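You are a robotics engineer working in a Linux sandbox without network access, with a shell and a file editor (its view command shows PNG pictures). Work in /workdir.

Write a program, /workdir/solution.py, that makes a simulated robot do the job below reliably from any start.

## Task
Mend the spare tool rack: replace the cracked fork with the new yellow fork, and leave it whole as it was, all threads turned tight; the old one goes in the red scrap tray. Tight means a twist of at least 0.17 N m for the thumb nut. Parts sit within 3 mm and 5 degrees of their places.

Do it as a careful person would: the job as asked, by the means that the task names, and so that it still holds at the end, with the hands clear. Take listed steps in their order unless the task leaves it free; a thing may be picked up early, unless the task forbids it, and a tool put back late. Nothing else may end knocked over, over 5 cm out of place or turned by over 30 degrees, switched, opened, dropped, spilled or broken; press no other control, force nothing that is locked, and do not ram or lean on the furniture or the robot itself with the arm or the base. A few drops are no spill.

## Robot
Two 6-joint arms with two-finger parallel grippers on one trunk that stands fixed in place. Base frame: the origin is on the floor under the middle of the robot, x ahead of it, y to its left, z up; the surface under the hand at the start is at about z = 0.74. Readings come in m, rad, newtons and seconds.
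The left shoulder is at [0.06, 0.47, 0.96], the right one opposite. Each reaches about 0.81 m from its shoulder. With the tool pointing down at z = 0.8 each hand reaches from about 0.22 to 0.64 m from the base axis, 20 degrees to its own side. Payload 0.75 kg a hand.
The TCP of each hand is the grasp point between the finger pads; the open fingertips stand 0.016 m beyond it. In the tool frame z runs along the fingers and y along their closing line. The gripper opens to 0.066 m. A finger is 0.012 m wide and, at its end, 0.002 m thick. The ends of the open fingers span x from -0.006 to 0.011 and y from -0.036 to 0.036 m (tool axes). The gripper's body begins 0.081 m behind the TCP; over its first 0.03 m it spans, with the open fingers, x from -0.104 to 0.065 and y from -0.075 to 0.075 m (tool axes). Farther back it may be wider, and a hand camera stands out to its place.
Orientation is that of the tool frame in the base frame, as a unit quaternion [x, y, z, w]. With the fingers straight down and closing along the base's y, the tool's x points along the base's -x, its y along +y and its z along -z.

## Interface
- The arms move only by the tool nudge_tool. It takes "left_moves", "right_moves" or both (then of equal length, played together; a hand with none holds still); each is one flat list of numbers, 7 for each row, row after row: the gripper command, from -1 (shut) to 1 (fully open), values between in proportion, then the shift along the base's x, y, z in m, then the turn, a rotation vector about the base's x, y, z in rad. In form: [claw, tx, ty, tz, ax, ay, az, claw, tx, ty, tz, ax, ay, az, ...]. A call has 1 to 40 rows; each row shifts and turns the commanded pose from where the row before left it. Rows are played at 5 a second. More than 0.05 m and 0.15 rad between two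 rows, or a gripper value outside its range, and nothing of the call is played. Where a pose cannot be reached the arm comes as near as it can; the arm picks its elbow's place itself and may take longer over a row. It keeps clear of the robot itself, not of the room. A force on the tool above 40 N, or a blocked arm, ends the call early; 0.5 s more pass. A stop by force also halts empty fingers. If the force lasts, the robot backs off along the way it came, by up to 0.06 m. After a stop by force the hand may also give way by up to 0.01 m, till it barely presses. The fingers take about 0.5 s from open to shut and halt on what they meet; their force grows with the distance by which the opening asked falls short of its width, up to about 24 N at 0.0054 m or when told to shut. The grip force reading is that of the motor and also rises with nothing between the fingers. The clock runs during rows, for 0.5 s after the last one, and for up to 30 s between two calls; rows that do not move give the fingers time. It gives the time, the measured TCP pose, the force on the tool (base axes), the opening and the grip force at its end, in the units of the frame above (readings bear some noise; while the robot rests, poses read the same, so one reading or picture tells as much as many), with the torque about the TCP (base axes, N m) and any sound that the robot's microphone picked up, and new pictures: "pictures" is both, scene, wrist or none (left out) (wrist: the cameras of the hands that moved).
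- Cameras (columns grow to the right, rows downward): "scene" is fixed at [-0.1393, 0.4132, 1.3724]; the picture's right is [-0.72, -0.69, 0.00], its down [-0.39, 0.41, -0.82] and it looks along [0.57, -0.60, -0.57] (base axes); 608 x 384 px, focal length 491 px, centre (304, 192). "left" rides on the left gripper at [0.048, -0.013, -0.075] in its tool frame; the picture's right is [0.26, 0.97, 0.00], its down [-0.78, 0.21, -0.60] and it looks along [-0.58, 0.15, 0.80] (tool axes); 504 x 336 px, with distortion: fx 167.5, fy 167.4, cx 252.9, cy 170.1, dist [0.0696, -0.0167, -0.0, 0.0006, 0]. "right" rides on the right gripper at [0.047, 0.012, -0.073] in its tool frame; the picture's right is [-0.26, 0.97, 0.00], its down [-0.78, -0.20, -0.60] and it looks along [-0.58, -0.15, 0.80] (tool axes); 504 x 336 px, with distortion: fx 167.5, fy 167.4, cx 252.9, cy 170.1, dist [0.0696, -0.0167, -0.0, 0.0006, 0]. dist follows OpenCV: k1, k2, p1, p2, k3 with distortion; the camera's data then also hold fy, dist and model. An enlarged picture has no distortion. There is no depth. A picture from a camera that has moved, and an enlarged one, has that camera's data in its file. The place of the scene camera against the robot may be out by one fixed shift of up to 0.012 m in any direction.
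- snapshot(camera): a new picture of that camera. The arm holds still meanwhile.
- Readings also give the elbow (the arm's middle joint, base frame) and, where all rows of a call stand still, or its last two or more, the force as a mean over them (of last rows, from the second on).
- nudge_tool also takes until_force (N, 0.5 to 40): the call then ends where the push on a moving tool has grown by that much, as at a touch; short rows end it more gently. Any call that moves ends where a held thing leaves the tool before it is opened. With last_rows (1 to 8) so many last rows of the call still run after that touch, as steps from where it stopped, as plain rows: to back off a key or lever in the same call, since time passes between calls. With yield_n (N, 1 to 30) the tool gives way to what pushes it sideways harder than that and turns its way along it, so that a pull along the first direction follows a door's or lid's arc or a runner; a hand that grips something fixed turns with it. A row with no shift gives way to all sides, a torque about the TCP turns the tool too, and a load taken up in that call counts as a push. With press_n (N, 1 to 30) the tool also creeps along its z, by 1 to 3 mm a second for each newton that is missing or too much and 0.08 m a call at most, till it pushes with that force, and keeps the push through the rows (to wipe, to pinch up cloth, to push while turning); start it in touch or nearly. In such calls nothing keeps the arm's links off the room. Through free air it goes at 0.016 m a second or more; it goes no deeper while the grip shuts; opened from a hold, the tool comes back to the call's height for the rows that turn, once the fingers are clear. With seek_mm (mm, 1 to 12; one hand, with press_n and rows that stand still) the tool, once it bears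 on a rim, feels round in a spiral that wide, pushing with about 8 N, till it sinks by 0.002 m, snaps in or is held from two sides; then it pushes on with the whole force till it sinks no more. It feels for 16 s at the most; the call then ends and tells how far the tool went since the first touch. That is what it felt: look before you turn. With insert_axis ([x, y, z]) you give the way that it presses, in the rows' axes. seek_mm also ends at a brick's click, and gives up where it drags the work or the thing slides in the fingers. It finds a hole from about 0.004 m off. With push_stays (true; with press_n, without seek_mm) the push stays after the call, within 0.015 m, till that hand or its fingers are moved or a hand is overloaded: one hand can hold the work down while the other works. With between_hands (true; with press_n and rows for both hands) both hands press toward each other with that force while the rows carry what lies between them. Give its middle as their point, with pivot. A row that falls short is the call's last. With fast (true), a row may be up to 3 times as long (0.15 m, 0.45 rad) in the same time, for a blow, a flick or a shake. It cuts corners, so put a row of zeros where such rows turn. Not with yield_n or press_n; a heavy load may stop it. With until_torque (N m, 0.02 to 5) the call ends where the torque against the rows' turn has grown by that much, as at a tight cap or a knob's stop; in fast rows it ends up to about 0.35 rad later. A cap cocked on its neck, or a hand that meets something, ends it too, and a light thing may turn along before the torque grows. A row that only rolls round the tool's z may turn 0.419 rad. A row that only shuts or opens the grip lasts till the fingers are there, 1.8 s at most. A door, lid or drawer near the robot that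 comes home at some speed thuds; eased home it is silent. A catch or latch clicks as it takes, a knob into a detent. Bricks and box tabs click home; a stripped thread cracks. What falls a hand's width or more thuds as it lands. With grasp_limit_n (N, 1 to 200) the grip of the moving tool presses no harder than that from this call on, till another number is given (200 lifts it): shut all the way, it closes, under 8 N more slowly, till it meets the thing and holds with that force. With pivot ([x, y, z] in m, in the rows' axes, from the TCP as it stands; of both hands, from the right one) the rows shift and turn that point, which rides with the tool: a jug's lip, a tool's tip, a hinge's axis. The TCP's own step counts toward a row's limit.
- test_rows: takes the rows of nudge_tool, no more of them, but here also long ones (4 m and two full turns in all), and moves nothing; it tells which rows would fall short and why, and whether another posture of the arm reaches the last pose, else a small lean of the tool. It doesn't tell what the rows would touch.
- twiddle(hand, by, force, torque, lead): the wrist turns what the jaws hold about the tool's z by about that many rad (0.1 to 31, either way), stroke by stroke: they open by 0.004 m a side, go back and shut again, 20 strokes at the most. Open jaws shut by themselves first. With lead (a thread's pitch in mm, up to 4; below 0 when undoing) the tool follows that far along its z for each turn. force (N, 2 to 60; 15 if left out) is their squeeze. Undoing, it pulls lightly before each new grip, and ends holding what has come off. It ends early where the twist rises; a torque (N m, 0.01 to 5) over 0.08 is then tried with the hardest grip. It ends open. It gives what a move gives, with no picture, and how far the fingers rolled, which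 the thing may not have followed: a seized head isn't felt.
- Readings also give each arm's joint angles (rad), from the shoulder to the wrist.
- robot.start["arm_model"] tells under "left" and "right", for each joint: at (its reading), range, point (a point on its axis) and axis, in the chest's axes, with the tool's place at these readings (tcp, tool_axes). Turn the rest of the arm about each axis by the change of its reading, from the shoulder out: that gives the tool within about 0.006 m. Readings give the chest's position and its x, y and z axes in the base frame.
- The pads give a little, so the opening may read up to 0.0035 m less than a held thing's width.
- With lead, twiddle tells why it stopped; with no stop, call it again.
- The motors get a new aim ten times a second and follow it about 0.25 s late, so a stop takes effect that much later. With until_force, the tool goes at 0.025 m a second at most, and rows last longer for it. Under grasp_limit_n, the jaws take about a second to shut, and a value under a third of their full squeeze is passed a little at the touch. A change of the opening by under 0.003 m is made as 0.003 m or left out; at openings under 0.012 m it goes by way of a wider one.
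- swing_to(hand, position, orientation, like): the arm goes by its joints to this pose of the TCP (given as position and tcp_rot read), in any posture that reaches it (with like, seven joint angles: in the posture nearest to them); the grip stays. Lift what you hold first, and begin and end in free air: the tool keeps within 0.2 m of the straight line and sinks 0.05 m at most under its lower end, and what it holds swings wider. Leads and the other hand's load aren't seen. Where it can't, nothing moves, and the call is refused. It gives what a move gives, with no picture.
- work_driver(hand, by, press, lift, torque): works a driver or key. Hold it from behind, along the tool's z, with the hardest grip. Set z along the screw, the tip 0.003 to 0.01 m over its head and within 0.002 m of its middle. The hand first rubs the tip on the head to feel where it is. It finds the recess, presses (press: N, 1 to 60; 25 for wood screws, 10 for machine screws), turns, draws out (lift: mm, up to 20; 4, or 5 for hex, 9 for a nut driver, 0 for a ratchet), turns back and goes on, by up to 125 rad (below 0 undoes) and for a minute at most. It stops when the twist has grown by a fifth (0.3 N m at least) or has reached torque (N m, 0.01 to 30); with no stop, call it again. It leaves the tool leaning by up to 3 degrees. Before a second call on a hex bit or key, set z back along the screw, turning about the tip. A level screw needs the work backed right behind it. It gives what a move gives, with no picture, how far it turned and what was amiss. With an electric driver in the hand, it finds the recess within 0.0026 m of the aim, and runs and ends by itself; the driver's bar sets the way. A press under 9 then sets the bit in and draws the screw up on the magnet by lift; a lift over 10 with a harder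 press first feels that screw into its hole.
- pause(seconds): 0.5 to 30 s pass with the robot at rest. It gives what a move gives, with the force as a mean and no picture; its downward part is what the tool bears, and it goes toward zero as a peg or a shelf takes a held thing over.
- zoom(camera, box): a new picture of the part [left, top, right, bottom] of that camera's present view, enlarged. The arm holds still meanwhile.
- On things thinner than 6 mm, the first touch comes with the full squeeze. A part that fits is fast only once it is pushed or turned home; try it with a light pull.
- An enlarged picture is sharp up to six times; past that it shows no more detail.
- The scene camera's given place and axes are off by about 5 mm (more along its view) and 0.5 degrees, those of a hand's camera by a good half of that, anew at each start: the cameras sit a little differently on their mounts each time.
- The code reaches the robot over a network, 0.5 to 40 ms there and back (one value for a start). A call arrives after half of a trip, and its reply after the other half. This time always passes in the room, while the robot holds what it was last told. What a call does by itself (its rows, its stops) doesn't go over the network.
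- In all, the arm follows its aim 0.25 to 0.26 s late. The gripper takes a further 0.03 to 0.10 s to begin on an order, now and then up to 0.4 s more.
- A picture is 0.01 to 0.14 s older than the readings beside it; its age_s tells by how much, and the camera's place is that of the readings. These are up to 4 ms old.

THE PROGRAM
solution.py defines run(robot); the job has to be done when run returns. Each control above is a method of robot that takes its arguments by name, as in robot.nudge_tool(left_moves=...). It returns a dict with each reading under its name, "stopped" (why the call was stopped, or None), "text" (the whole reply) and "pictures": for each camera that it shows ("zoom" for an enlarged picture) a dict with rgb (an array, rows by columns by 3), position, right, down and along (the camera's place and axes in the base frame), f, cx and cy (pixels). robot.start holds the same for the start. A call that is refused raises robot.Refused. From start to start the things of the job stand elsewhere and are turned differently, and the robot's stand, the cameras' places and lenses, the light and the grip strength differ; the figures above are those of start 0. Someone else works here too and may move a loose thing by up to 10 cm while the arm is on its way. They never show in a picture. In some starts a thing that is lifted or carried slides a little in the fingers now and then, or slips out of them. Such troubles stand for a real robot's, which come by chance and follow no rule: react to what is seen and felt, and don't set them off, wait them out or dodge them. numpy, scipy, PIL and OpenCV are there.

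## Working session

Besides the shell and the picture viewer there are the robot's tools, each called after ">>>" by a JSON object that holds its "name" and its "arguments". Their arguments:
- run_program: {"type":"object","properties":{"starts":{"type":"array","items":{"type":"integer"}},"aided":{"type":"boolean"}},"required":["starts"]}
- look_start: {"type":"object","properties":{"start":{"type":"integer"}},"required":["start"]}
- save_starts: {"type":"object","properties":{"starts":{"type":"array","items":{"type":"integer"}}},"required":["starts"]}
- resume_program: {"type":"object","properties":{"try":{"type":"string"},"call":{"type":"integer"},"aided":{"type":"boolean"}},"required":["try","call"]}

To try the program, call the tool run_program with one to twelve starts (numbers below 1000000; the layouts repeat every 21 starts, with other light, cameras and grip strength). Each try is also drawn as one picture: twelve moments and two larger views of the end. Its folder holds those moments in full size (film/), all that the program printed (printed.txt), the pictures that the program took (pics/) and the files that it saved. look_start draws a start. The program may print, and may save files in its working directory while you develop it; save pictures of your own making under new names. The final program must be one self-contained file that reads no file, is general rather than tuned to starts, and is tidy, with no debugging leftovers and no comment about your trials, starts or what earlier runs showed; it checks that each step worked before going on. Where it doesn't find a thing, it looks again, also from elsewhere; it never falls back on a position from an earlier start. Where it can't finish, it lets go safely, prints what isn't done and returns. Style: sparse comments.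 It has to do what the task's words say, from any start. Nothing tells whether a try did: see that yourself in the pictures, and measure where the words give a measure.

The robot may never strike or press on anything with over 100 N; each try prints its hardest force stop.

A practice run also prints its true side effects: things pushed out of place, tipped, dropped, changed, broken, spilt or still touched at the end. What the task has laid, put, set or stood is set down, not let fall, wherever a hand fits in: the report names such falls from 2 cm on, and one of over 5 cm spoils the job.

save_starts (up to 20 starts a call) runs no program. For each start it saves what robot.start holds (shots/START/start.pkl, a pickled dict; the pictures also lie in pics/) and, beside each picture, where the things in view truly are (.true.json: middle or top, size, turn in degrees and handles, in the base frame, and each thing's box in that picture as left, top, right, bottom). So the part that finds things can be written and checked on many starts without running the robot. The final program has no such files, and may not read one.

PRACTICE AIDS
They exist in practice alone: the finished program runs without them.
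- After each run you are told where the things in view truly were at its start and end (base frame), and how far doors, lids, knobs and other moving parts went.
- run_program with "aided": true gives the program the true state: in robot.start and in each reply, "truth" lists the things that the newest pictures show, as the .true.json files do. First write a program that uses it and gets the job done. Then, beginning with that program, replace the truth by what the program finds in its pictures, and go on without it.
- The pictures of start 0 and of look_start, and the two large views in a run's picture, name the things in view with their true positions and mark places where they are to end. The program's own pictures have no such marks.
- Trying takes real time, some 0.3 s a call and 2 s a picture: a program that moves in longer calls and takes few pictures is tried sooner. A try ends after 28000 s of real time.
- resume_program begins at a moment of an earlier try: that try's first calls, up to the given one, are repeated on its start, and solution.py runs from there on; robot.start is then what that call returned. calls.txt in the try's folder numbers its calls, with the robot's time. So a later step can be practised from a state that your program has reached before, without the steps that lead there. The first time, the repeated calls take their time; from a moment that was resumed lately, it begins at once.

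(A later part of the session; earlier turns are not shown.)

```bash
cd /workdir; wc -l runs/026*/log.txt; grep -v "^    \(look\|measure\|spot\)" runs/026_start9/log.txt | grep -v " turned \| ready " | cut -c1-210 | tail -150
```

```text
   657 runs/026_start1/log.txt
   157 runs/026_start3/log.txt
   745 runs/026_start9/log.txt
  1559 total
969  1893 twist 0.35 [-1.6 -0.4 -3.1] [-1.2  0.1 -0.2] w19.6
970  1894 twist 0.38 [-1.6 -0.2 -2.8] [-1.2 -0.4  0.3] w19.6
971  1895 true      [0. 0. 0.] [0. 0. 0.] w19.6 | [ 0. 22. 24.] [0. 0. 0.] | ['[ 0. 22. 25.] yaw 113 tilt 0']
977  1906 twist -0.13 [-0.  -3.4 -4.5] [-0.5  0.3 -1.1] w19.6
978  1907 twist -0.08 [-0.3 -3.5 -4.7] [-0.6  0.4 -0.7] w19.6
979  1909 twist 0.02 [-1.2 -3.3 -4.9] [-0.4  0.4 -0.5] w19.6
980  1910 twist 0.31 [-0.9 -2.5 -4.8] [-0.8 -0.2  0.4] w19.9
981  1911 twist 0.22 [-1.1 -2.1 -4.2] [-0.8 -0.3 -0.2] w19.6
982  1912 true      [0. 0. 0.] [0. 0. 0.] w19.6 | [ 0. 22. 24.] [0. 0. 0.] | ['[ 0. 22. 25.] yaw 82 tilt 0']
=== start_nut_thumb call 986 t 1916
1004  1961 down      [ 1.1  0.5 -0.7] [ 0.1  0.  -0.3] w34.4 | [-181.7 -154.4  -98.5] [-0.   0.  39.4] | ['[-179. -155.  -98.] yaw 157 tilt 0']
1009  1966 lift      [ 0.  -0.3 -0.6] [-0.2  0.2 -0.4] w19.6
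1010  1966 held      [-0.5 -0.1 -0.6] [-0.2  0.1 -0.4] w19.6 | [-182.7 -154.8  -87.4] [-0.2  0.2 39. ] | ['[-180. -156.  -86.] yaw 156 tilt 0']
1027  1993 over      [-0.5 -0.5 -2.7] [ 0.   0.1 -0.3] w19.6 | [ -0.5 -22.5  36.3] [ 0.   0.1 -9.4] | ['[ -1. -23.  38.] yaw 107 tilt 0']
1032  1999 probe     [  0.9   0.6 -10.6] [ 0.2 -0.7 -0.3] w19.6 | [  0.9 -21.4  28.4] [ 0.2 -0.7 -9.4] | ['[  0. -22.  30.] yaw 106 tilt 0']
1035  2002 pulled    [-0.3 -0.1  0.4] [ 0.1  0.1 -0.7] w19.6 | [  0.4 -22.2  28.8] [ -0.   -0.5 -34.7] | ['[  0. -22.  30.] yaw 80 tilt 0']
1037  2004 pulled    [-0.6 -0.2  0.7] [ 0.   0.4 -0.5] w19.6 | [  0.1 -22.3  29.1] [ -0.2  -0.3 -34.5] | ['[  0. -22.  30.] yaw 80 tilt 0']
=== tighten_thumb call 1042 t 2009
1216  2375 twist -0.03 [-0.2  0.3 -0.8] [ 0.4  0.1 -1. ] w19.9
1217  2376 twist -0.05 [-0.2  0.3 -0.9] [ 0.1  0.  -1. ] w19.6
1218  2377 twist 0.14 [-0.1  0.3 -1. ] [-0.2  0.  -0.7] w19.6
1219  2379 twist 0.10 [ 0.2  0.4 -1.3] [-0.4  0.2 -0.5] w19.6
1220  2380 twist 0.17 [-0.1  0.  -0.6] [ 0.   0.2 -0.1] w19.6
1221  2382 twist 0.17 [ 0.1  0.2 -1. ] [-0.4  0.2 -0.4] w19.6
1222  2383 twist 0.22 [ 0.2  0.2 -1.3] [-0.7  0.3 -0.6] w19.9
1223  2384 true      [0. 0. 0.] [0. 0. 0.] w19.9 | [  0.  -22.   24.2] [0. 0. 0.] | ['[  0. -22.  25.] yaw -70 tilt 0']
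1229  2393 twist -0.01 [1.3 1.5 0.4] [ 0.8 -0.4 -1.1] w19.9
1230  2394 twist -0.03 [1.4 1.3 0.4] [ 0.6 -0.1 -0.9] w19.6
1231  2395 twist 0.03 [1.6 1.1 0.4] [ 0.3 -0.2 -0.9] w19.6
1232  2397 twist 0.08 [1.7 0.8 0.2] [-0.  -0.1 -0.7] w19.6
1233  2398 twist 0.08 [1.3 0.4 1. ] [ 0.3 -0.2 -0.9] w19.6
1234  2399 twist 0.14 [1.6 0.2 0.7] [ 0.1 -0.3 -0.5] w19.6
1235  2401 twist 0.22 [ 1.6 -0.1  0.7] [-0.2 -0.3 -0.1] w19.9
1236  2401 true      [0. 0. 0.] [0. 0. 0.] w19.9 | [  0.  -22.   24.1] [0. 0. 0.] | ['[  0. -22.  25.] yaw -114 tilt 0']
1242  2410 twist 0.00 [-1.6 -1.1 -3.9] [-0.1  0.6 -0.7] w19.6
1243  2412 twist 0.02 [-1.5 -0.7 -4.1] [-0.4  0.7 -1. ] w19.6
1244  2413 twist 0.04 [-2.4 -0.8 -3.3] [ 0.1  1.  -1. ] w19.3
1245  2414 twist 0.09 [-1.9 -0.4 -3.5] [-0.6  0.5 -0.6] w19.3
1246  2416 twist 0.08 [-2.1 -0.4 -3.2] [-0.5  0.7 -0.9] w19.6
1247  2417 twist 0.19 [-2.  -0.1 -3.5] [-0.7  0.6 -0.2] w19.6
1248  2418 twist 0.14 [-2.1  0.1 -3.1] [-0.4  0.5 -0.3] w19.9
1249  2419 true      [0. 0. 0.] [0. 0. 0.] w19.9 | [  0. -22.  24.] [0. 0. 0.] | ['[  0. -22.  25.] yaw -159 tilt 0']
1254  2428 twist -0.12 [0.6 0.9 0.5] [ 0.7  0.  -1.2] w19.9
1255  2429 twist 0.10 [0.8 0.8 0.7] [ 0.4 -0.4 -0.6] w19.6
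1256  2430 twist 0.07 [0.9 0.7 0.5] [ 0.3 -0.2 -0.9] w19.6
1257  2432 twist 0.13 [0.9 0.5 0.7] [ 0.  -0.3 -0.7] w19.6
1258  2433 twist 0.13 [1.  0.3 0.5] [-0.1 -0.5 -0.4] w19.6
1259  2434 twist 0.18 [1.1 0.1 0.2] [-0.  -0.2 -0.1] w19.6
1260  2436 twist 0.17 [ 1.2 -0.1  0. ] [-0.1 -0.1 -0.4] w19.9
1261  2436 true      [0. 0. 0.] [0. 0. 0.] w19.9 | [  0. -22.  24.] [0. 0. 0.] | ['[  0. -22.  25.] yaw 155 tilt 0']
1285  2467 twist -0.06 [-0.2  0.4 -1.7] [ 0.6  0.3 -1.3] w19.9
1286  2468 twist -0.02 [-0.2  0.5 -1.6] [ 0.3 -0.  -1. ] w19.6
1287  2470 twist 0.05 [-0.1  0.6 -1.3] [ 0.4 -0.3 -0.6] w19.6
1288  2471 twist 0.08 [ 0.1  0.6 -1.2] [-0.  -0.  -0.7] w19.6
1289  2472 twist 0.21 [ 0.3  0.5 -1.1] [-0.4 -0.3 -0.4] w19.6
1290  2474 twist 0.21 [ 0.3  0.3 -0.8] [-0.3 -0.1 -0.1] w19.6
1291  2475 twist 0.22 [ 0.3  0.2 -0.7] [-0.2 -0.1 -0.3] w19.9
1292  2476 true      [0. 0. 0.] [0. 0. 0.] w19.9 | [  0. -22.  24.] [0. 0. 0.] | ['[  0. -22.  25.] yaw 111 tilt 0']
1298  2485 twist -0.08 [1.3 1.8 0.7] [ 0.9 -0.2 -1. ] w19.6
1299  2486 twist -0.02 [1.6 1.6 0.8] [ 0.7 -0.5 -0.8] w19.6
1300  2487 twist 0.07 [1.9 1.8 0.8] [ 0.4 -0.5 -0.5] w19.6
1301  2489 twist 0.14 [2.2 1.6 0.7] [ 0.1 -0.5 -0.2] w19.6
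1302  2490 twist 0.14 [2.2 0.8 0.4] [ 0.1 -0.3 -0.6] w19.6
1303  2491 twist 0.15 [2.3 0.5 0.6] [-0.1 -0.3 -0.4] w19.6
1304  2493 twist 0.20 [2.5 0.2 0.5] [ 0.1 -0.2 -0.2] w19.9
1305  2494 true      [0. 0. 0.] [0. 0. 0.] w19.9 | [  0. -22.  24.] [0. 0. 0.] | ['[  0. -22.  25.] yaw 66 tilt 0']
1311  2502 twist -0.07 [ 0.5  1.1 -0.7] [ 0.7  0.1 -1.2] w19.9
1312  2504 twist -0.02 [ 0.8  1.2 -0.4] [ 0.4 -0.2 -0.9] w19.6
1313  2505 twist 0.06 [ 0.9  1.1 -0.3] [ 0.3 -0.2 -0.5] w19.6
1314  2506 twist 0.14 [ 1.4  1.  -0.3] [ 0.1 -0.3 -0.5] w19.6
1315  2508 twist 0.08 [ 1.7  0.7 -0.2] [ 0.  -0.2 -0.6] w19.6
1316  2509 twist 0.21 [ 1.4  0.7 -0. ] [ 0.2 -0.2 -0.4] w19.6
1317  2510 twist 0.14 [ 1.5  0.4 -0.1] [ 0.2 -0.2 -0.3] w19.9
1318  2511 true      [0. 0. 0.] [0. 0. 0.] w19.9 | [  0. -22.  24.] [0. 0. 0.] | ['[  0. -22.  25.] yaw 21 tilt 0']
1324  2520 twist -0.08 [-1.4 -0.7 -5.3] [-0.2  0.5 -0.9] w19.6
1325  2522 twist 0.09 [-1.6 -0.4 -5.3] [-0.3  0.4 -0.5] w19.6
1326  2523 twist 0.17 [-1.7 -0.1 -5.1] [-0.4  0.5 -0.5] w19.6
1327  2524 twist 0.07 [-2.  -0.  -4.7] [-0.1  0.5 -0.3] w19.3
1328  2526 twist 0.16 [-1.7  0.3 -4.8] [-0.4  0.4 -0.4] w19.6
1329  2527 twist 0.15 [-1.7  0.5 -4.9] [-0.3  0.7 -0.5] w19.6
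1330  2528 twist 0.18 [-2.   0.2 -4.4] [-0.3  0.6 -0.3] w19.6
1331  2529 true      [0. 0. 0.] [0. 0. 0.] w19.9 | [  0. -22.  24.] [0. 0. 0.] | ['[  0. -22.  25.] yaw -24 tilt 0']
1337  2538 twist -0.05 [ 1.   1.2 -2.5] [ 0.7 -0.2 -1. ] w19.9
1338  2539 twist 0.04 [ 1.2  1.3 -2.2] [ 0.5 -0.  -0.8] w19.6
1339  2541 twist -0.00 [ 1.6  1.6 -2.4] [ 0.4 -0.  -0.8] w19.6
1340  2542 twist 0.11 [ 1.5  1.2 -1.8] [ 0.5 -0.3 -0.5] w19.6
1341  2543 twist 0.19 [ 1.9  1.2 -2. ] [ 0.  -0.3 -0.2] w19.6
1342  2545 twist 0.25 [ 2.   0.8 -2.1] [-0.1 -0.2 -0.3] w19.6
1343  2546 twist 0.16 [ 1.9  0.  -2.3] [ 0.  -0.1 -0.7] w19.9
1344  2547 true      [0. 0. 0.] [0. 0. 0.] w19.9 | [  0. -22.  24.] [0. 0. 0.] | ['[  0. -22.  24.] yaw -70 tilt 0']
1350  2556 twist 0.00 [2.2 2.5 0.8] [ 0.6 -0.3 -0.7] w19.6
1351  2557 twist 0.00 [2.1 2.2 0.9] [ 0.8 -0.6 -0.7] w19.6
1352  2558 twist 0.03 [2.5 2.  0.8] [ 0.5 -0.7 -1. ] w19.6
1353  2560 twist 0.07 [2.9 1.6 0.8] [ 0.3 -0.5 -0.5] w19.3
1354  2561 twist 0.12 [3.  1.3 0.8] [ 0.3 -0.7 -0.5] w19.6
1355  2563 twist 0.13 [3.1 0.8 0.6] [ 0.3 -0.6 -0.4] w19.6
1356  2564 twist 0.18 [2.9 0.1 0.3] [ 0.3 -0.4 -0.4] w19.9
1357  2565 true      [0. 0. 0.] [0. 0. 0.] w19.9 | [  0. -22.  24.] [0. 0. 0.] | ['[  0. -22.  24.] yaw -114 tilt 0']
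1363  2574 twist -0.09 [ 0.6  1.1 -3.3] [ 0.6  0.  -1.2] w19.9
1364  2575 twist -0.00 [ 0.9  1.3 -3.2] [ 0.4  0.  -0.8] w19.6
1365  2576 twist 0.06 [ 0.8  1.  -2.6] [ 0.4 -0.  -0.6] w19.6
1366  2578 twist 0.09 [ 1.1  0.9 -2.9] [ 0.2 -0.3 -0.7] w19.6
1367  2579 twist 0.12 [ 1.3  0.8 -2.9] [-0.2 -0.1 -0.6] w19.6
1368  2580 twist 0.15 [ 0.7  0.4 -2.2] [ 0.3  0.  -0.4] w19.9
1369  2582 twist 0.21 [ 1.1  0.5 -2.6] [-0.3 -0.2 -0.1] w19.9
1370  2583 true      [0. 0. 0.] [0. 0. 0.] w19.9 | [  0. -22.  24.] [0. 0. 0.] | ['[  0. -22.  24.] yaw -159 tilt 0']
1376  2592 twist 0.02 [1.8 2.5 1.3] [ 0.7 -0.6 -0.9] w19.6
1377  2593 twist 0.04 [2.2 2.3 1.3] [ 0.7 -0.2 -0.6] w19.6
1378  2594 twist 0.03 [2.5 2.1 1.5] [ 0.8 -0.5 -0.6] w19.3
1379  2596 twist 0.11 [3.1 1.7 1.8] [ 0.4 -0.6 -0.5] w19.3
1380  2597 twist 0.17 [3.3 1.  1.6] [ 0.2 -0.8 -0.6] w19.3
1381  2598 twist 0.16 [3.4 0.6 1.6] [ 0.1 -0.6 -0.4] w19.6
1382  2600 twist 0.18 [ 3.5 -0.1  1.3] [ 0.3 -0.5 -0.5] w19.6
1383  2600 true      [0. 0. 0.] [0. 0. 0.] w19.6 | [  0. -22.  24.] [0. 0. 0.] | ['[  0. -22.  24.] yaw 156 tilt 0']
1389  2609 twist -0.04 [ 1.5  1.8 -2.8] [ 0.7 -0.2 -1. ] w19.9
1390  2611 twist -0.05 [ 1.7  1.8 -2.5] [ 0.5 -0.3 -1.1] w19.6
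1391  2612 twist 0.07 [ 1.9  1.6 -2.5] [ 0.2 -0.3 -0.5] w19.6
1392  2613 twist 0.24 [ 1.8  1.1 -1.9] [ 0.4 -0.2 -0.1] w19.6
1393  2615 twist 0.42 [ 2.2  1.  -2. ] [-0.2 -0.3  0.3] w19.6
1394  2616 twist 0.27 [ 1.7  0.4 -0.9] [ 0.1 -0.2  0.3] w19.9
1395  2617 true      [0. 0. 0.] [0. 0. 0.] w19.9 | [  0. -22.  24.] [0. 0. 0.] | ['[  0. -22.  24.] yaw 122 tilt 0']
1421  2649 twist 0.25 [ 1.4  1.8 -0.7] [ 0.6 -0.6 -0.1] w20.7
1422  2651 twist 0.18 [ 0.8  1.2 -0.8] [ 0.5 -0.3 -0.5] w21.0
1423  2652 twist 0.14 [ 0.9  1.  -1. ] [ 0.4 -0.1 -0.6] w20.7
1424  2654 twist 0.08 [ 1.1  0.9 -0.9] [ 0.4 -0.3 -0.7] w20.4
1425  2654 true      [0. 0. 0.] [0. 0. 0.] w20.4 | [  0. -22.  24.] [0. 0. 0.] | ['[  0. -22.  24.] yaw 120 tilt 0']
1431  2662 twist 0.27 [ 0.8  1.2 -1. ] [ 0.4 -0.4  0. ] w20.4
1432  2664 twist 0.24 [ 1.2  1.4 -0.9] [ 0.4 -0.2 -0.2] w20.7
1433  2664 true      [0. 0. 0.] [0. 0. 0.] w20.7 | [  0. -22.  24.] [0. 0. 0.] | ['[  0. -22.  24.] yaw 119 tilt 0']
1439  2672 twist 0.30 [ 0.6  0.9 -3.7] [ 0.3 -0.3  0.5] w20.2
1440  2673 twist 0.23 [ 0.1  0.6 -4.1] [-0.1 -0.2  0.1] w20.7
1441  2674 true      [0. 0. 0.] [0. 0. 0.] w20.7 | [  0. -22.  24.] [0. 0. 0.] | ['[  0. -22.  24.] yaw 116 tilt 0']
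=== return_holder_ call 1445 t 2678
1451  2700 true      [ 2.3 -1.1 -2.4] [-2.  -3.5 -0.5] w28.3 | [-136.6   -1.7    2.5] [-2.  -3.5 -0.5] | ['[-137.   -2.    0.] yaw 172 tilt 172']
1460  2710 true before [0.3 0.1 0. ] [ 0.2 -0.3 -0.2] w28.3 | [-106.6    0.2    5. ] [ 0.2 -0.3 -0.2] | ['[-107.    1.    4.] yaw 172 tilt 178']
1462  2712 true -0.1 [-1.5 -2.4  0.4] [-0.1 -0.4 -0.4] w28.3 | [-101.3   -2.4    5.3] [-0.1 -0.4 -0.4] | ['[-101.   -2.    5.] yaw 171 tilt 178']
1464  2714 true -0.092 [-0.6 -0.4 -0.7] [ 0.2 -0.  -0.2] w28.3 | [-92.6  -0.3   4.3] [ 0.2 -0.  -0.2] | ['[-92.   0.   4.] yaw 172 tilt 179']
1466  2716 true -0.084 [ 3.5 -0.8  0.3] [-0.4  0.   0.4] w28.0 | [-80.5  -1.    5.3] [-0.4  0.   0.4] | ['[-81.   0.   5.] yaw 172 tilt 179']
1468  2717 true -0.07 [-4.9 -2.1  1.4] [-0.6  0.6  0.4] w27.7 | [-75.1  -2.3   6.4] [-0.6  0.6  0.4] | ['[-80.   0.   5.] yaw 173 tilt 174']
1470  2720 true -0.055 [-1.  -7.   8.9] [-1.7 -0.2  0. ] w17.4 | [-55.9  -7.6  13.9] [-1.7 -0.2  0. ] | ['[-79.   0.   5.] yaw 174 tilt 173']
1472  2722 true -0.055 [ 1.5 -7.2  9.6] [-2.5 -0.4  0.5] w16.5 | [-53.4  -8.1  14.6] [-2.5 -0.4  0.5] | ['[-79.   0.   5.] yaw 174 tilt 173']
1477  2727 true back [0. 0. 0.] [0. 0. 0.] w50.4 | [-57.   0.   4.] [0. 0. 0.] | ['[-84.   0.   4.] yaw 171 tilt 180']
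=== discard_ call 1478 t 2727
1501  2770 down      [1.1 2.7 0.6] [ 0.7 -0.2 -0.2] w24.6 | [-179.6  141.3 -100.3] [-0.1  0.1 78.8] | ['[-179.  140. -101.] yaw 79 tilt 0']
1506  2775 lift      [ 0.4 -1.3 -5.5] [-0.1 -0.  -0.2] w14.3
1507  2777 lift      [3.2 4.4 2.9] [ 1.2 -0.5 -0.7] w14.3
1508  2777 held      [2.8 4.4 3.1] [ 1.2 -0.6 -0.7] w14.3 | [-176.8  152.3  -84.4] [ 1.7  2.  82.6] | ['[-179.  150.  -84.] yaw 86 tilt 1']
1527  2819 set True  [5.2 4.  2.4] [ 0.8 -1.2 -0.6] w14.0
1531  2824 lies      [ 1.1 -3.5 44.9] [-0.8  0.  -0.5] w24.9 | [ -82.7 -283.3  -98.5] [-0.   0.  19.4] | ['[ -81. -283.  -97.] yaw 20 tilt 0']
DONE 1534 2831.4
```

View /workdir/runs/026_start9/film.png

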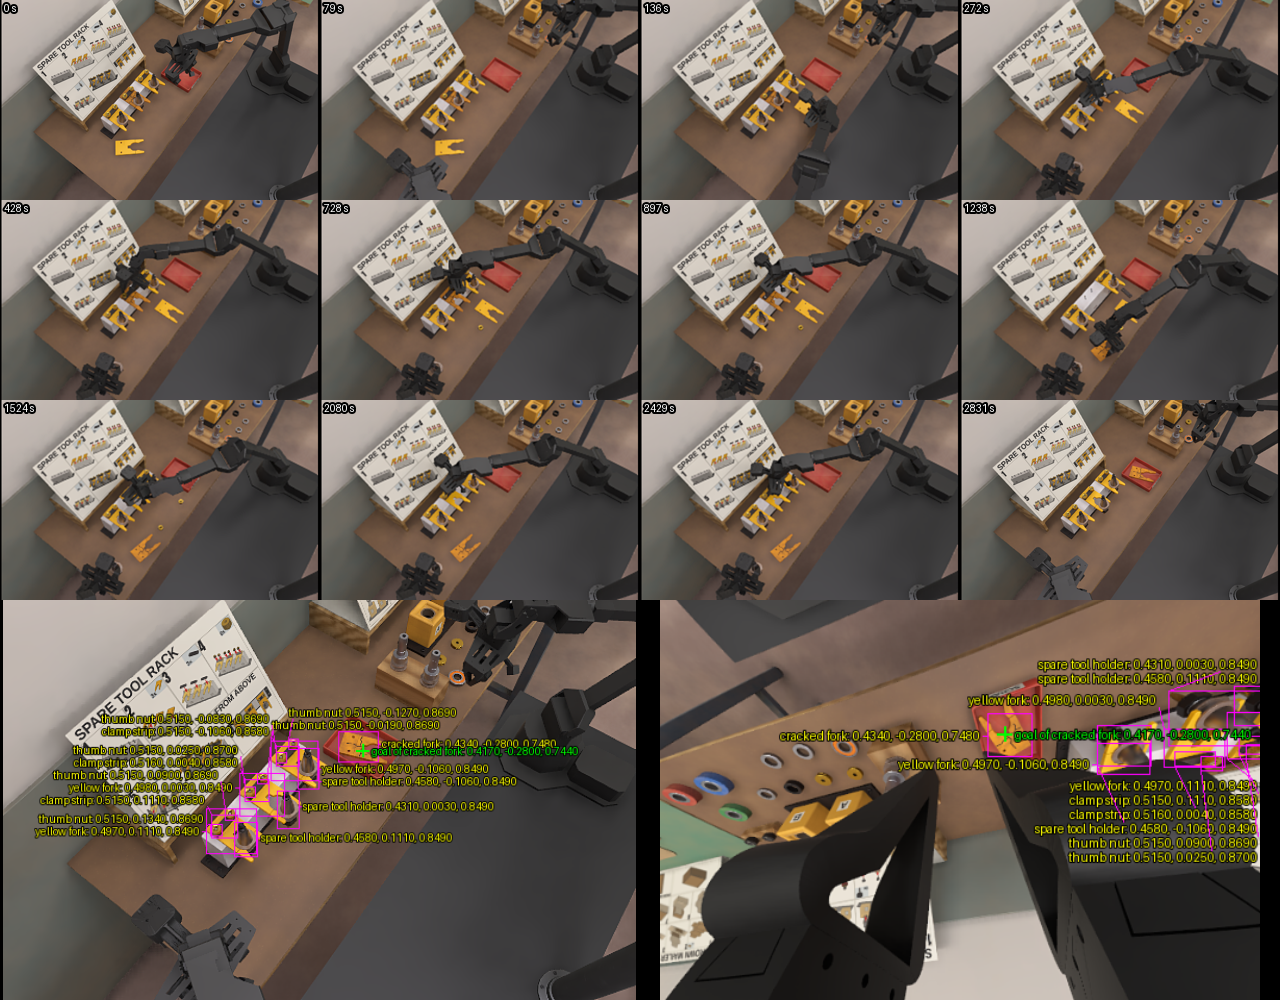

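```bash
cd /workdir; grep -v "^    \(look\|measure\|spot\)" runs/026_start9/log.txt | grep -v " turned \| ready " | cut -c1-170 | head -120 | grep -v "twist" ; echo; grep -n "twist\| true " runs/026_start9/log.txt | head -50 | tail -22 | cut -c1-150
```

```text
=== stage_new call 33 t 88
 52   125 down      [ 0.1 -1.1  0.6] [-0.1  0.1 -0.1] w25.2 | [-109.8  173.8 -101.2] [ 0.1 -0.1 40.6] | ['[-110.  172. -101.] yaw 41 tilt 0']
 56   129 lift      [-1.   1.3 -1.3] [ 0.3  0.3 -0. ] w13.7
 57   129 held      [-0.8  1.1 -1.6] [0.3 0.3 0. ] w13.7 | [-108.7  178.6  -92. ] [ 0.8  1.3 42.9] | ['[-109.  178.  -89.] yaw 44 tilt 1']
 66   145 set True  [ 1.2 -1.8 -0.8] [-0.1 -0.3 -0.5] w13.7
 70   149 lies      [ 0.2  0.6 30.1] [ 0.2  0.  -0.2] w24.6 | [-145.1  -81.9 -100.5] [ 0.  0. -0.] | ['[-144.  -83. -101.] yaw 0 tilt 0']
=== pull_holder_ call 71 t 149
 83   168 pull 0    [-27.6  -0.    0.7] [ 0.  -0.2 -0. ] w29.7
 84   171 out       [-84.6   0.6  -5.4] [ 0.4  0.  -0.1] w29.7 | [-141.8    0.1   -1.4] [ 0.4  0.  -0.1] | ['[-141.    0.   -3.] yaw 175 tilt 180']
 87   183 parked    [-1.8 -1.4  0.1] [-0.2  0.1 -0.3] w29.4 | [-171.8  278.5   29.1] [ -0.2  -0.1 -60.3] | ['[-172.  277.   27.] yaw 114 tilt 170']
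=== unscrew_thumb call 88 t 183
 88   183 plan (36, np.float64(45.0), np.float64(39.0), np.float64(8.52715924320793)) [0. 0. 0.] [0. 0. 0.] w66.1
196   475 pulled    [0.1 0.2 7.1] [ 0.2 -0.2  0.4] w19.6 | [ 0.  22.  30.2] [0. 0. 0.] | ['[ 0. 22. 38.] yaw -65 tilt 6']
198   477 lift      [1.5 0.8 3.7] [ 0.5 -0.5 -0.1] w19.6
199   477 held      [1.3 0.8 3.9] [ 0.5 -0.6 -0.2] w19.6 | [ 1.4 23.  54. ] [ 0.7 -0.8  0.2] | ['[ 1. 23. 54.] yaw -65 tilt 7']
=== park_thumb call 200 t 477
209   506 set True  [1.9 4.9 1.5] [ 1.3 -0.5  0.2] w19.6
213   510 lies      [-0.9  2.7 30.4] [ 0.7  0.2 -0.1] w34.4 | [-181.7    9.8  -98.7] [-0.1  0.   0.4] | ['[-180.    8.  -98.] yaw -66 tilt 0']
=== unscrew_thumb call 214 t 510
214   510 plan (20, np.float64(24.0), np.float64(12.0), np.float64(14.763295472970785)) [0. 0. 0.] [0. 0. 0.] w34.4
411   930 pulled    [-0.2 -0.2  0.3] [ 0.1  0.2 -0.5] w19.9 | [  0.  -22.   30.2] [0. 0. 0.] | ['[  0. -22.  29.] yaw 27 tilt 0']
413   932 pulled    [-1.4 -1.1  2.3] [-0.2  0.6 -0.5] w19.6 | [  0.  -22.   30.2] [0. 0. 0.] | ['[  0. -22.  30.] yaw 28 tilt 0']
418   937 plan (20, np.float64(24.0), np.float64(12.0), np.float64(14.763295472970785)) [0. 0. 0.] [0. 0. 0.] w33.6
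481  1054 pulled    [-0.4 -0.2  5.8] [ 0.5 -0.4 -0.5] w19.6 | [  0.  -22.   30.2] [0. 0. 0.] | ['[  0. -22.  37.] yaw 118 tilt 6']
483  1056 lift      [-1.1 -1.1 -2.7] [ 0.3  0.1 -0.6] w19.6
484  1056 held      [-1.3 -1.4 -2.2] [ 0.3  0.  -0.6] w19.6 | [ -1.8 -23.8  46.3] [ 0.9 -0.4 -1.1] | ['[ -2. -23.  47.] yaw 117 tilt 6']
=== park_thumb call 485 t 1056
497  1103 set True  [2.3 4.8 0.8] [ 1.3 -0.6 -0.2] w19.6
501  1107 lies      [ 1.9  2.7 30.4] [ 0.3 -0.3 -0.2] w34.4 | [-181.6 -154.8  -98.2] [-0.   0.  39.3] | ['[-179. -155.  -98.] yaw 157 tilt 0']
=== dismount_clamp call 502 t 1107
524  1143 down      [ 0.9 -0.2  0.5] [ 0.6 -0.3 -1.4] w66.1 | [ 0.  0. 13.] [0. 0. 0.] | ['[ 0. -1. 13.] yaw -180 tilt 0']
529  1151 lift      [-1.1 -2.1 -3.9] [-0.3  0.3 -0.7] w61.0
530  1151 held      [-1.  -2.  -3.7] [-0.3  0.3 -0.8] w61.0 | [-1.  -2.2 35.2] [-0.3  3.2 -0.8] | ['[-2. -2. 36.] yaw -180 tilt 0']
=== park_clamp call 531 t 1151
544  1178 set True  [5.5 2.9 0.3] [ 1.1 -0.8 -0.7] w61.0
548  1182 lies      [-0.5 -0.9 27.2] [-0.2  0.3 -0.7] w66.1 | [ -97.9 -156.5 -102. ] [-0.   0.  79.1] | ['[ -95. -157. -101.] yaw -100 tilt 0']
=== dismount_cracked call 549 t 1182
567  1214 down      [ 0.5 -1.2 -1.8] [-0.1 -0.2 -0.9] w66.1 | [-18.    0.    4.5] [0. 0. 0.] | ['[-18.   0.   4.] yaw -1 tilt 0']
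572  1222 lift      [-0.2 -0.9 -3.6] [-0.2  0.4 -0.4] w63.3
573  1222 held      [-0.  -0.7 -3.7] [-0.3  0.3 -0.4] w63.3 | [-16.8   0.1  35.5] [-0.2  1.5 -1. ] | ['[-18.   0.  37.] yaw -1 tilt 1']
=== park_cracked call 574 t 1222
585  1249 set True  [1.8 2.3 0.6] [ 0.9 -0.1 -0.6] w63.3
589  1253 lies      [ 0.5 -1.8 30.5] [-0.3 -0.4 -0.3] w66.1 | [-179.6  140.6  -99.8] [-0.1  0.  79.1] | ['[-179.  140. -101.] yaw 79 tilt 0']
=== mount_new call 590 t 1253
612  1286 down      [2.4 3.5 7.2] [ 0.9 -0.7 -0.4] w66.1 | [-145.7  -83.2  -99.9] [-0.   0.2  0.3] | ['[-142.  -87. -101.] yaw -1 tilt 0']
627  1304 down      [2.5 4.7 7.2] [ 0.9 -0.5  0. ] w66.1 | [-143.6  -88.   -99.9] [-0.2  0.4 -1.3] | ['[-141.  -86. -100.] yaw 0 tilt 0']
645  1328 down      [2.4 3.4 7.3] [ 0.3 -0.5  0.4] w66.1 | [-142.1  -86.4 -100.2] [-0.2  0.3 -0.4] | ['[-138.  -86. -100.] yaw 0 tilt 0']
659  1346 down      [-0.7 -0.4 -0.4] [ 0.2  0.1 -0.3] w66.1 | [-140.2  -86.4 -100. ] [-0.2  0.3 -0.2] | ['[-138.  -87. -101.] yaw 0 tilt 0']
662  1349 lift      [-0.2 -1.8 -1.5] [-0.5  0.1 -0. ] w63.3
663  1349 held      [-0.3 -1.9 -1.3] [-0.5  0.1  0. ] w63.3 | [-140.6  -87.5  -89. ] [0.8 0.3 0.2] | ['[-138.  -87.  -90.] yaw 0 tilt 0']
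676  1370 over      [-0.4 -0.4 -0.4] [ 0.1  0.1 -0.1] w63.3 | [-18.4  -0.4  36.1] [ 0.1  0.1 -0.1] | ['[-19.   0.  37.] yaw 0 tilt 1']
681  1376 probe     [  0.5   0.3 -11.4] [-0.1  0.   0. ] w63.3 | [-17.5   0.3  25.1] [-0.1  0.   0. ] | ['[-18.   1.  26.] yaw 0 tilt 1']
693  1391 over      [0.1 0.7 1.5] [ 0.  -0.1 -0.3] w63.3 | [-17.9   0.7  37.9] [ 0.  -0.1 -0.3] | ['[-18.   1.  39.] yaw 0 tilt 1']
698  1397 probe     [  0.8   0.6 -10.7] [ 0.2 -0.1 -0.4] w63.3 | [-17.2   0.7  25.7] [ 0.2 -0.1 -0.4] | ['[-18.   1.  27.] yaw -1 tilt 1']
706  1406 over      [-0. -0. -1.] [-0.   0.   0.3] w63.3 | [-18.   -0.1  35.5] [-0.   0.   0.3] | ['[-18.   0.  36.] yaw 0 tilt 1']
717  1421 probe     [  1.1   0.9 -33.4] [ 0.3 -0.6 -0.2] w63.3 | [-16.9   1.    3. ] [ 0.3 -0.6 -0.2] | ['[-17.   1.   4.] yaw 0 tilt 0']
723  1426 lies      [0. 0. 0.] [0. 0. 0.] w66.1 | [-18.    0.    4.5] [0. 0. 0.] | ['[-17.   1.   4.] yaw 0 tilt 0']
=== mount_clamp call 724 t 1426
746  1464 down      [3.6 2.5 7.2] [ 0.9 -0.5 -0.7] w66.1 | [ -97.8 -155.8 -102.1] [ 0.   0.  78.9] | ['[ -94. -157. -101.] yaw -100 tilt 0']
762  1484 down      [0.7 0.5 0.4] [ 0.3  0.1 -0.3] w66.1 | [ -96.8 -155.4 -102.1] [ 0.1  0.1 78.9] | ['[ -94. -157. -101.] yaw -100 tilt 0']
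765  1487 lift      [ 0.3 -0.3 -0.5] [ 0.2 -0.1 -0.4] w61.0
766  1487 held      [-0.1 -0.2 -0.5] [ 0.1 -0.1 -0.4] w61.0 | [ -95.2 -155.6  -90.5] [-0.9  1.5 78.5] | ['[ -92. -157.  -89.] yaw -101 tilt 0']
786  1522 over      [ 0.9 -0.4  1.6] [ 0.3 -0.3 -0.6] w61.0 | [ 0.9 -0.4 37.6] [ 0.3 -0.3 -0.6] | ['[ 0.  0. 39.] yaw -180 tilt 2']
794  1533 probe     [  1.4   0.4 -23.6] [ 0.5 -0.5 -0.5] w61.0 | [ 1.4  0.4 12.4] [ 0.5 -0.5 -0.5] | ['[ 1.  1. 14.] yaw -180 tilt 3']
800  1537 lies      [0. 0. 0.] [0. 0. 0.] w66.1 | [ 0.  0. 13.] [0. 0. 0.] | ['[ 1.  1. 13.] yaw -180 tilt 0']
=== start_nut_thumb call 801 t 1537
822  1578 down      [0.  1.4 0.9] [ 0.2  0.2 -0.2] w33.9 | [-179.9    8.8  -98.1] [-0.1  0.   0.4] | ['[-180.    8.  -98.] yaw -66 tilt 0']
827  1583 lift      [-0.9 -0.4 -1.3] [-0.1  0.3  0.1] w19.6
828  1583 held      [-0.7 -0.3 -1.1] [-0.2  0.3 -0. ] w19.6 | [-179.9    7.4  -87.2] [-0.3  1.   0.4] | ['[-181.    7.  -87.] yaw -66 tilt 0']
848  1616 over      [1.8 0.6 0.1] [ 0.2 -0.4 -0.2] w19.6 | [ 1.8 22.6 39.1] [-0.1 -0.5 78.4] | ['[ 1. 21. 41.] yaw 12 tilt 1']
853  1622 probe     [  0.8   1.7 -10.6] [ 0.9 -0.2 -0.4] w19.6 | [ 0.8 23.7 28.4] [ 0.6 -0.8 78.3] | ['[ 0. 22. 30.] yaw 11 tilt 0']
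856  1626 pulled    [-1.3 -0.5  2. ] [ 0.2  1.  -0.4] w19.6 | [ 0.7 21.1 30.4] [0.3 1.5 5.4] | ['[ 0. 22. 30.] yaw -62 tilt 0']
858  1628 pulled    [-1.3 -0.5  2. ] [ 0.2  0.9 -0.5] w19.6 | [ 0.7 21.1 30.4] [0.3 1.3 5.3] | ['[ 0. 22. 30.] yaw -62 tilt 0']
=== tighten_thumb call 863 t 1633
971  1895 true      [0. 0. 0.] [0. 0. 0.] w19.6 | [ 0. 22. 24.] [0. 0. 0.] | ['[ 0. 22. 25.] yaw 113 tilt 0']
982  1912 true      [0. 0. 0.] [0. 0. 0.] w19.6 | [ 0. 22. 24.] [0. 0. 0.] | ['[ 0. 22. 25.] yaw 82 tilt 0']
=== start_nut_thumb call 986 t 1916
1004  1961 down      [ 1.1  0.5 -0.7] [ 0.1  0.  -0.3] w34.4 | [-181.7 -154.4  -98.5] [-0.   0.  39.4] | ['[-179. -155.  -98.] yaw 157 tilt 0']
1009  1966 lift      [ 0.  -0.3 -0.6] [-0.2  0.2 -0.4] w19.6
1010  1966 held      [-0.5 -0.1 -0.6] [-0.2  0.1 -0.4] w19.6 | [-182.7 -154.8  -87.4] [-0.2  0.2 39. ] | ['[-180. -156.  -86.] yaw 156 tilt 0']
1027  1993 over      [-0.5 -0.5 -2.7] [ 0.   0.1 -0.3] w19.6 | [ -0.5 -22.5  36.3] [ 0.   0.1 -9.4] | ['[ -1. -23.  38.] yaw 107 tilt 0']
1032  1999 probe     [  0.9   0.6 -10.6] [ 0.2 -0.7 -0.3] w19.6 | [  0.9 -21.4  28.4] [ 0.2 -0.7 -9.4] | ['[  0. -22.  30.] yaw 106 tilt 0']
1035  2002 pulled    [-0.3 -0.1  0.4] [ 0.1  0.1 -0.7] w19.6 | [  0.4 -22.2  28.8] [ -0.   -0.5 -34.7] | ['[  0. -22.  30.] yaw 80 tilt 0']
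1037  2004 pulled    [-0.6 -0.2  0.7] [ 0.   0.4 -0.5] w19.6 | [  0.1 -22.3  29.1] [ -0.2  -0.3 -34.5] | ['[  0. -22.  30.] yaw 80 tilt 0']
=== tighten_thumb call 1042 t 2009
1223  2384 true      [0. 0. 0.] [0. 0. 0.] w19.9 | [  0.  -22.   24.2] [0. 0. 0.] | ['[  0. -22.  25.] yaw -70 tilt 0']
1236  2401 true      [0. 0. 0.] [0. 0. 0.] w19.9 | [  0.  -22.   24.1] [0. 0. 0.] | ['[  0. -22.  25.] yaw -114 tilt 0']

501:1229  2393 twist -0.01 [1.3 1.5 0.4] [ 0.8 -0.4 -1.1] w19.9
503:1230  2394 twist -0.03 [1.4 1.3 0.4] [ 0.6 -0.1 -0.9] w19.6
505:1231  2395 twist 0.03 [1.6 1.1 0.4] [ 0.3 -0.2 -0.9] w19.6
507:1232  2397 twist 0.08 [1.7 0.8 0.2] [-0.  -0.1 -0.7] w19.6
509:1233  2398 twist 0.08 [1.3 0.4 1. ] [ 0.3 -0.2 -0.9] w19.6
511:1234  2399 twist 0.14 [1.6 0.2 0.7] [ 0.1 -0.3 -0.5] w19.6
513:1235  2401 twist 0.22 [ 1.6 -0.1  0.7] [-0.2 -0.3 -0.1] w19.9
514:1236  2401 true      [0. 0. 0.] [0. 0. 0.] w19.9 | [  0.  -22.   24.1] [0. 0. 0.] | ['[  0. -22.  25.] yaw -114 tilt 0']
517:1242  2410 twist 0.00 [-1.6 -1.1 -3.9] [-0.1  0.6 -0.7] w19.6
519:1243  2412 twist 0.02 [-1.5 -0.7 -4.1] [-0.4  0.7 -1. ] w19.6
521:1244  2413 twist 0.04 [-2.4 -0.8 -3.3] [ 0.1  1.  -1. ] w19.3
523:1245  2414 twist 0.09 [-1.9 -0.4 -3.5] [-0.6  0.5 -0.6] w19.3
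525:1246  2416 twist 0.08 [-2.1 -0.4 -3.2] [-0.5  0.7 -0.9] w19.6
527:1247  2417 twist 0.19 [-2.  -0.1 -3.5] [-0.7  0.6 -0.2] w19.6
529:1248  2418 twist 0.14 [-2.1  0.1 -3.1] [-0.4  0.5 -0.3] w19.9
530:1249  2419 true      [0. 0. 0.] [0. 0. 0.] w19.9 | [  0. -22.  24.] [0. 0. 0.] | ['[  0. -22.  25.] yaw -159 tilt 0']
533:1254  2428 twist -0.12 [0.6 0.9 0.5] [ 0.7  0.  -1.2] w19.9
535:1255  2429 twist 0.10 [0.8 0.8 0.7] [ 0.4 -0.4 -0.6] w19.6
537:1256  2430 twist 0.07 [0.9 0.7 0.5] [ 0.3 -0.2 -0.9] w19.6
539:1257  2432 twist 0.13 [0.9 0.5 0.7] [ 0.  -0.3 -0.7] w19.6
541:1258  2433 twist 0.13 [1.  0.3 0.5] [-0.1 -0.5 -0.4] w19.6
543:1259  2434 twist 0.18 [1.1 0.1 0.2] [-0.  -0.2 -0.1] w19.6
```

```bash
cd /workdir; tail -62 runs/026_start3/log.txt | cut -c1-190
```

```text
210   652 ready     [-0.2  1.1  0.1] [ 0.   0.  -0.4] w33.6
211   656 turned    [-2.   0.7 -1.2] [ 0.6  0.4 -0.4] w19.8
212   664 ready     [-0.1  0.8 -0.2] [-0.1 -0.1 -0.5] w33.8
213   668 turned    [-2.   0.6 -1.5] [ 0.6  0.3 -0.7] w19.8
214   676 ready     [0.6 0.4 1.2] [ 0.2 -0.1 -0.5] w33.8
215   680 turned    [-1.6  1.7 -0.5] [ 0.4  0.4 -0.2] w19.6
219   692 ready     [ 0.1 -0.5  4.7] [0.2 0.6 0.6] w34.4
220   696 turned    [0.4 2.3 3.8] [ 0.5 -0.1 -0.1] w19.2
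221   698 pulled    [ 0.6 -1.2 10.8] [-0.2 -0.  -0.9] w19.2 | [  0.  -22.   30.2] [0. 0. 0.] | ['[  1. -23.  42.] yaw 80 tilt 7']
223   700 lift      [-1.  -2.1  4.1] [-0.2  0.2 -1.1] w19.2
    measure 224 thumb nut 0.69 [-0.8 -0.1 -1.9] [-0.5  2.6 -0.2]
224   700 held      [-0.9 -1.9  4.9] [-0.2  0.3 -1. ] w19.2 | [ -1.3 -25.1  56.9] [-0.8  2.9 -2. ] | ['[  0. -25.  59.] yaw 79 tilt 7']
=== park_thumb call 225 t 700
   SOUND 226 ['heard: thud, thud']
left hand: stopped in row 18 (left hand): the held thing left the tool; the commanded pose is now the measured one
the thumb nut is not where it should be
    spot 230 thumb nut False
    spot 233 thumb nut False
    spot 236 thumb nut False
    spot 239 thumb nut False
Traceback (most recent call last):
  File "solution.py", line 1199, in persist
    if step(*arguments):
       ~~~~^^^^^^^^^^^^
  File "solution.py", line 1236, in park
    if part.hold and not self.set_down(part, self.free_place(part, part.hold, options)):
                         ~~~~~~~~~~~~~^^^^^^^^^^^^^^^^^^^^^^^^^^^^^^^^^^^^^^^^^^^^^^^^^
  File "solution.py", line 1179, in set_down
    self.travel(hand, raised(self.aim(part, T), clear))
    ~~~~~~~~~~~^^^^^^^^^^^^^^^^^^^^^^^^^^^^^^^^^^^^^^^^
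  File "solution.py", line 863, in travel
    self.check_hold(hand)
    ~~~~~~~~~~~~~~~^^^^^^
  File "solution.py", line 876, in check_hold
    raise Lost(part)
<run_path>.Lost: the thumb nut is not where it should be

During handling of the above exception, another exception occurred:

Traceback (most recent call last):
  File "solution.py", line 1650, in run
    try: main(robot)
         ~~~~^^^^^^^
  File "solution.py", line 1656, in main
    w=Dev(Spy(robot)); w.rack=truerack(robot); w.mend(); print('DONE',w.robot.n,w.robot.t)
                                               ~~~~~~^^
  File "solution.py", line 1557, in mend
    self.persist(self.park, nut, self.rack_options(nut))
    ~~~~~~~~~~~~^^^^^^^^^^^^^^^^^^^^^^^^^^^^^^^^^^^^^^^^
  File "solution.py", line 1633, in persist
    print('=== %s call %d t %.0f'%(name,self.robot.n,self.robot.t)); dump(self,'%d_%s'%(self.robot.n,name)); super().persist(step,*a)
                                                                                                             ~~~~~~~~~~~~~~~^^^^^^^^^
  File "solution.py", line 1203, in persist
    self.recover(lost.part)
    ~~~~~~~~~~~~^^^^^^^^^^^
  File "solution.py", line 1209, in recover
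    self.search(free, part)
    ~~~~~~~~~~~^^^^^^^^^^^^
  File "solution.py", line 965, in search
    raise Trouble(f'the {missing[0].name} is not to be seen')
<run_path>.Trouble: the thumb nut is not to be seen
```

```bash
cd /workdir; sed -n '224,232p' runs/026_start3/calls.txt | cut -c1-400; ls runs/026_start3/ runs/026_start3/film; grep -v "^    \(look\|measure\|spot\)" runs/026_start3/log.txt | grep -v " turned \| ready " | head -30 | cut -c1-170
```

```text
224 700.0 s zoom
225 700.2 s snapshot
226 728.3 s nudge_tool
227 729.0 s swing_to
228 731.8 s nudge_tool
229 733.8 s nudge_tool
230 733.8 s zoom
231 735.6 s nudge_tool
232 736.3 s nudge_tool
runs/026_start3/:
calls.txt
cams.pkl
ck_118_park_thumb.pkl
ck_136_unscrew_thumb.pkl
ck_225_park_thumb.pkl
ck_36_pull_holder_.pkl
ck_36_stage_new.pkl
ck_56_unscrew_thumb.pkl
film
film.png
log.txt
pics
printed.txt
solution.py

runs/026_start3/film:
00_0s.png
01_28s.png
02_57s.png
03_87s.png
04_115s.png
05_161s.png
06_234s.png
07_297s.png
08_399s.png
09_507s.png
10_630s.png
11_745s.png
=== stage_new call 36 t 80
=== pull_holder_ call 36 t 80
 51   112 pull 0    [-27.1  -1.1   1.8] [-0.2 -0.4 -0.1] w29.2
 52   115 out       [-85.1  -0.6  -5.5] [-0.4  0.1 -0.4] w29.2 | [-142.1   -0.7   -1.5] [-0.4  0.1 -0.4] | ['[-139.    1.   -3.] yaw -178 tilt 178']
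 55   131 parked    [-1.2 -0.3 -0.2] [0.1 0.3 0.3] w28.8 | [-171.2 -400.2   28.8] [ 0.3  0.2 60.3] | ['[-168. -393.   26.] yaw -115 tilt 157']
=== unscrew_thumb call 56 t 131
 56   131 plan (14, np.float64(-48.0), np.float64(60.0), np.float64(21.116408259479226)) [0. 0. 0.] [0. 0. 0.] w66.0
114   360 pulled    [ 0.8 -0.9  4.7] [ 0.2  0.  -0.3] w20.4 | [ 0.  22.  30.2] [0. 0. 0.] | ['[ 1. 21. 37.] yaw -137 tilt 3']
116   362 lift      [ 0.5 -0.4  2.8] [ 0.   0.  -0.3] w20.4
117   362 held      [ 0.7 -0.3  3. ] [-0.  -0.  -0.3] w20.4 | [ 0.6 20.8 51.2] [ 0.   0.2 -0.5] | ['[ 1. 21. 52.] yaw -138 tilt 3']
=== park_thumb call 118 t 362
131   416 set True  [ 2.4 -2.   1.6] [-0.8 -0.4  0.5] w20.4
135   420 lies      [ 1.1 -2.8 33.9] [ 0.2 -0.1 -0.5] w34.4 | [-184.4  156.6  -97.6] [  -0.     0.  -119.9] | ['[-183.  158.  -98.] yaw 104 tilt 0']
=== unscrew_thumb call 136 t 420
136   420 plan (32, np.float64(-51.0), np.float64(57.0), np.float64(9.466438463339765)) [0. 0. 0.] [0. 0. 0.] w34.4
221   698 pulled    [ 0.6 -1.2 10.8] [-0.2 -0.  -0.9] w19.2 | [  0.  -22.   30.2] [0. 0. 0.] | ['[  1. -23.  42.] yaw 80 tilt 7']
223   700 lift      [-1.  -2.1  4.1] [-0.2  0.2 -1.1] w19.2
224   700 held      [-0.9 -1.9  4.9] [-0.2  0.3 -1. ] w19.2 | [ -1.3 -25.1  56.9] [-0.8  2.9 -2. ] | ['[  0. -25.  59.] yaw 79 tilt 7']
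=== park_thumb call 225 t 700
   SOUND 226 ['heard: thud, thud']
left hand: stopped in row 18 (left hand): the held thing left the tool; the commanded pose is now the measured one
the thumb nut is not where it should be
Traceback (most recent call last):
  File "solution.py", line 1199, in persist
    if step(*arguments):
       ~~~~^^^^^^^^^^^^
  File "solution.py", line 1236, in park
    if part.hold and not self.set_down(part, self.free_place(part, part.hold, options)):
                         ~~~~~~~~~~~~~^^^^^^^^^^^^^^^^^^^^^^^^^^^^^^^^^^^^^^^^^^^^^^^^^
  File "solution.py", line 1179, in set_down
```

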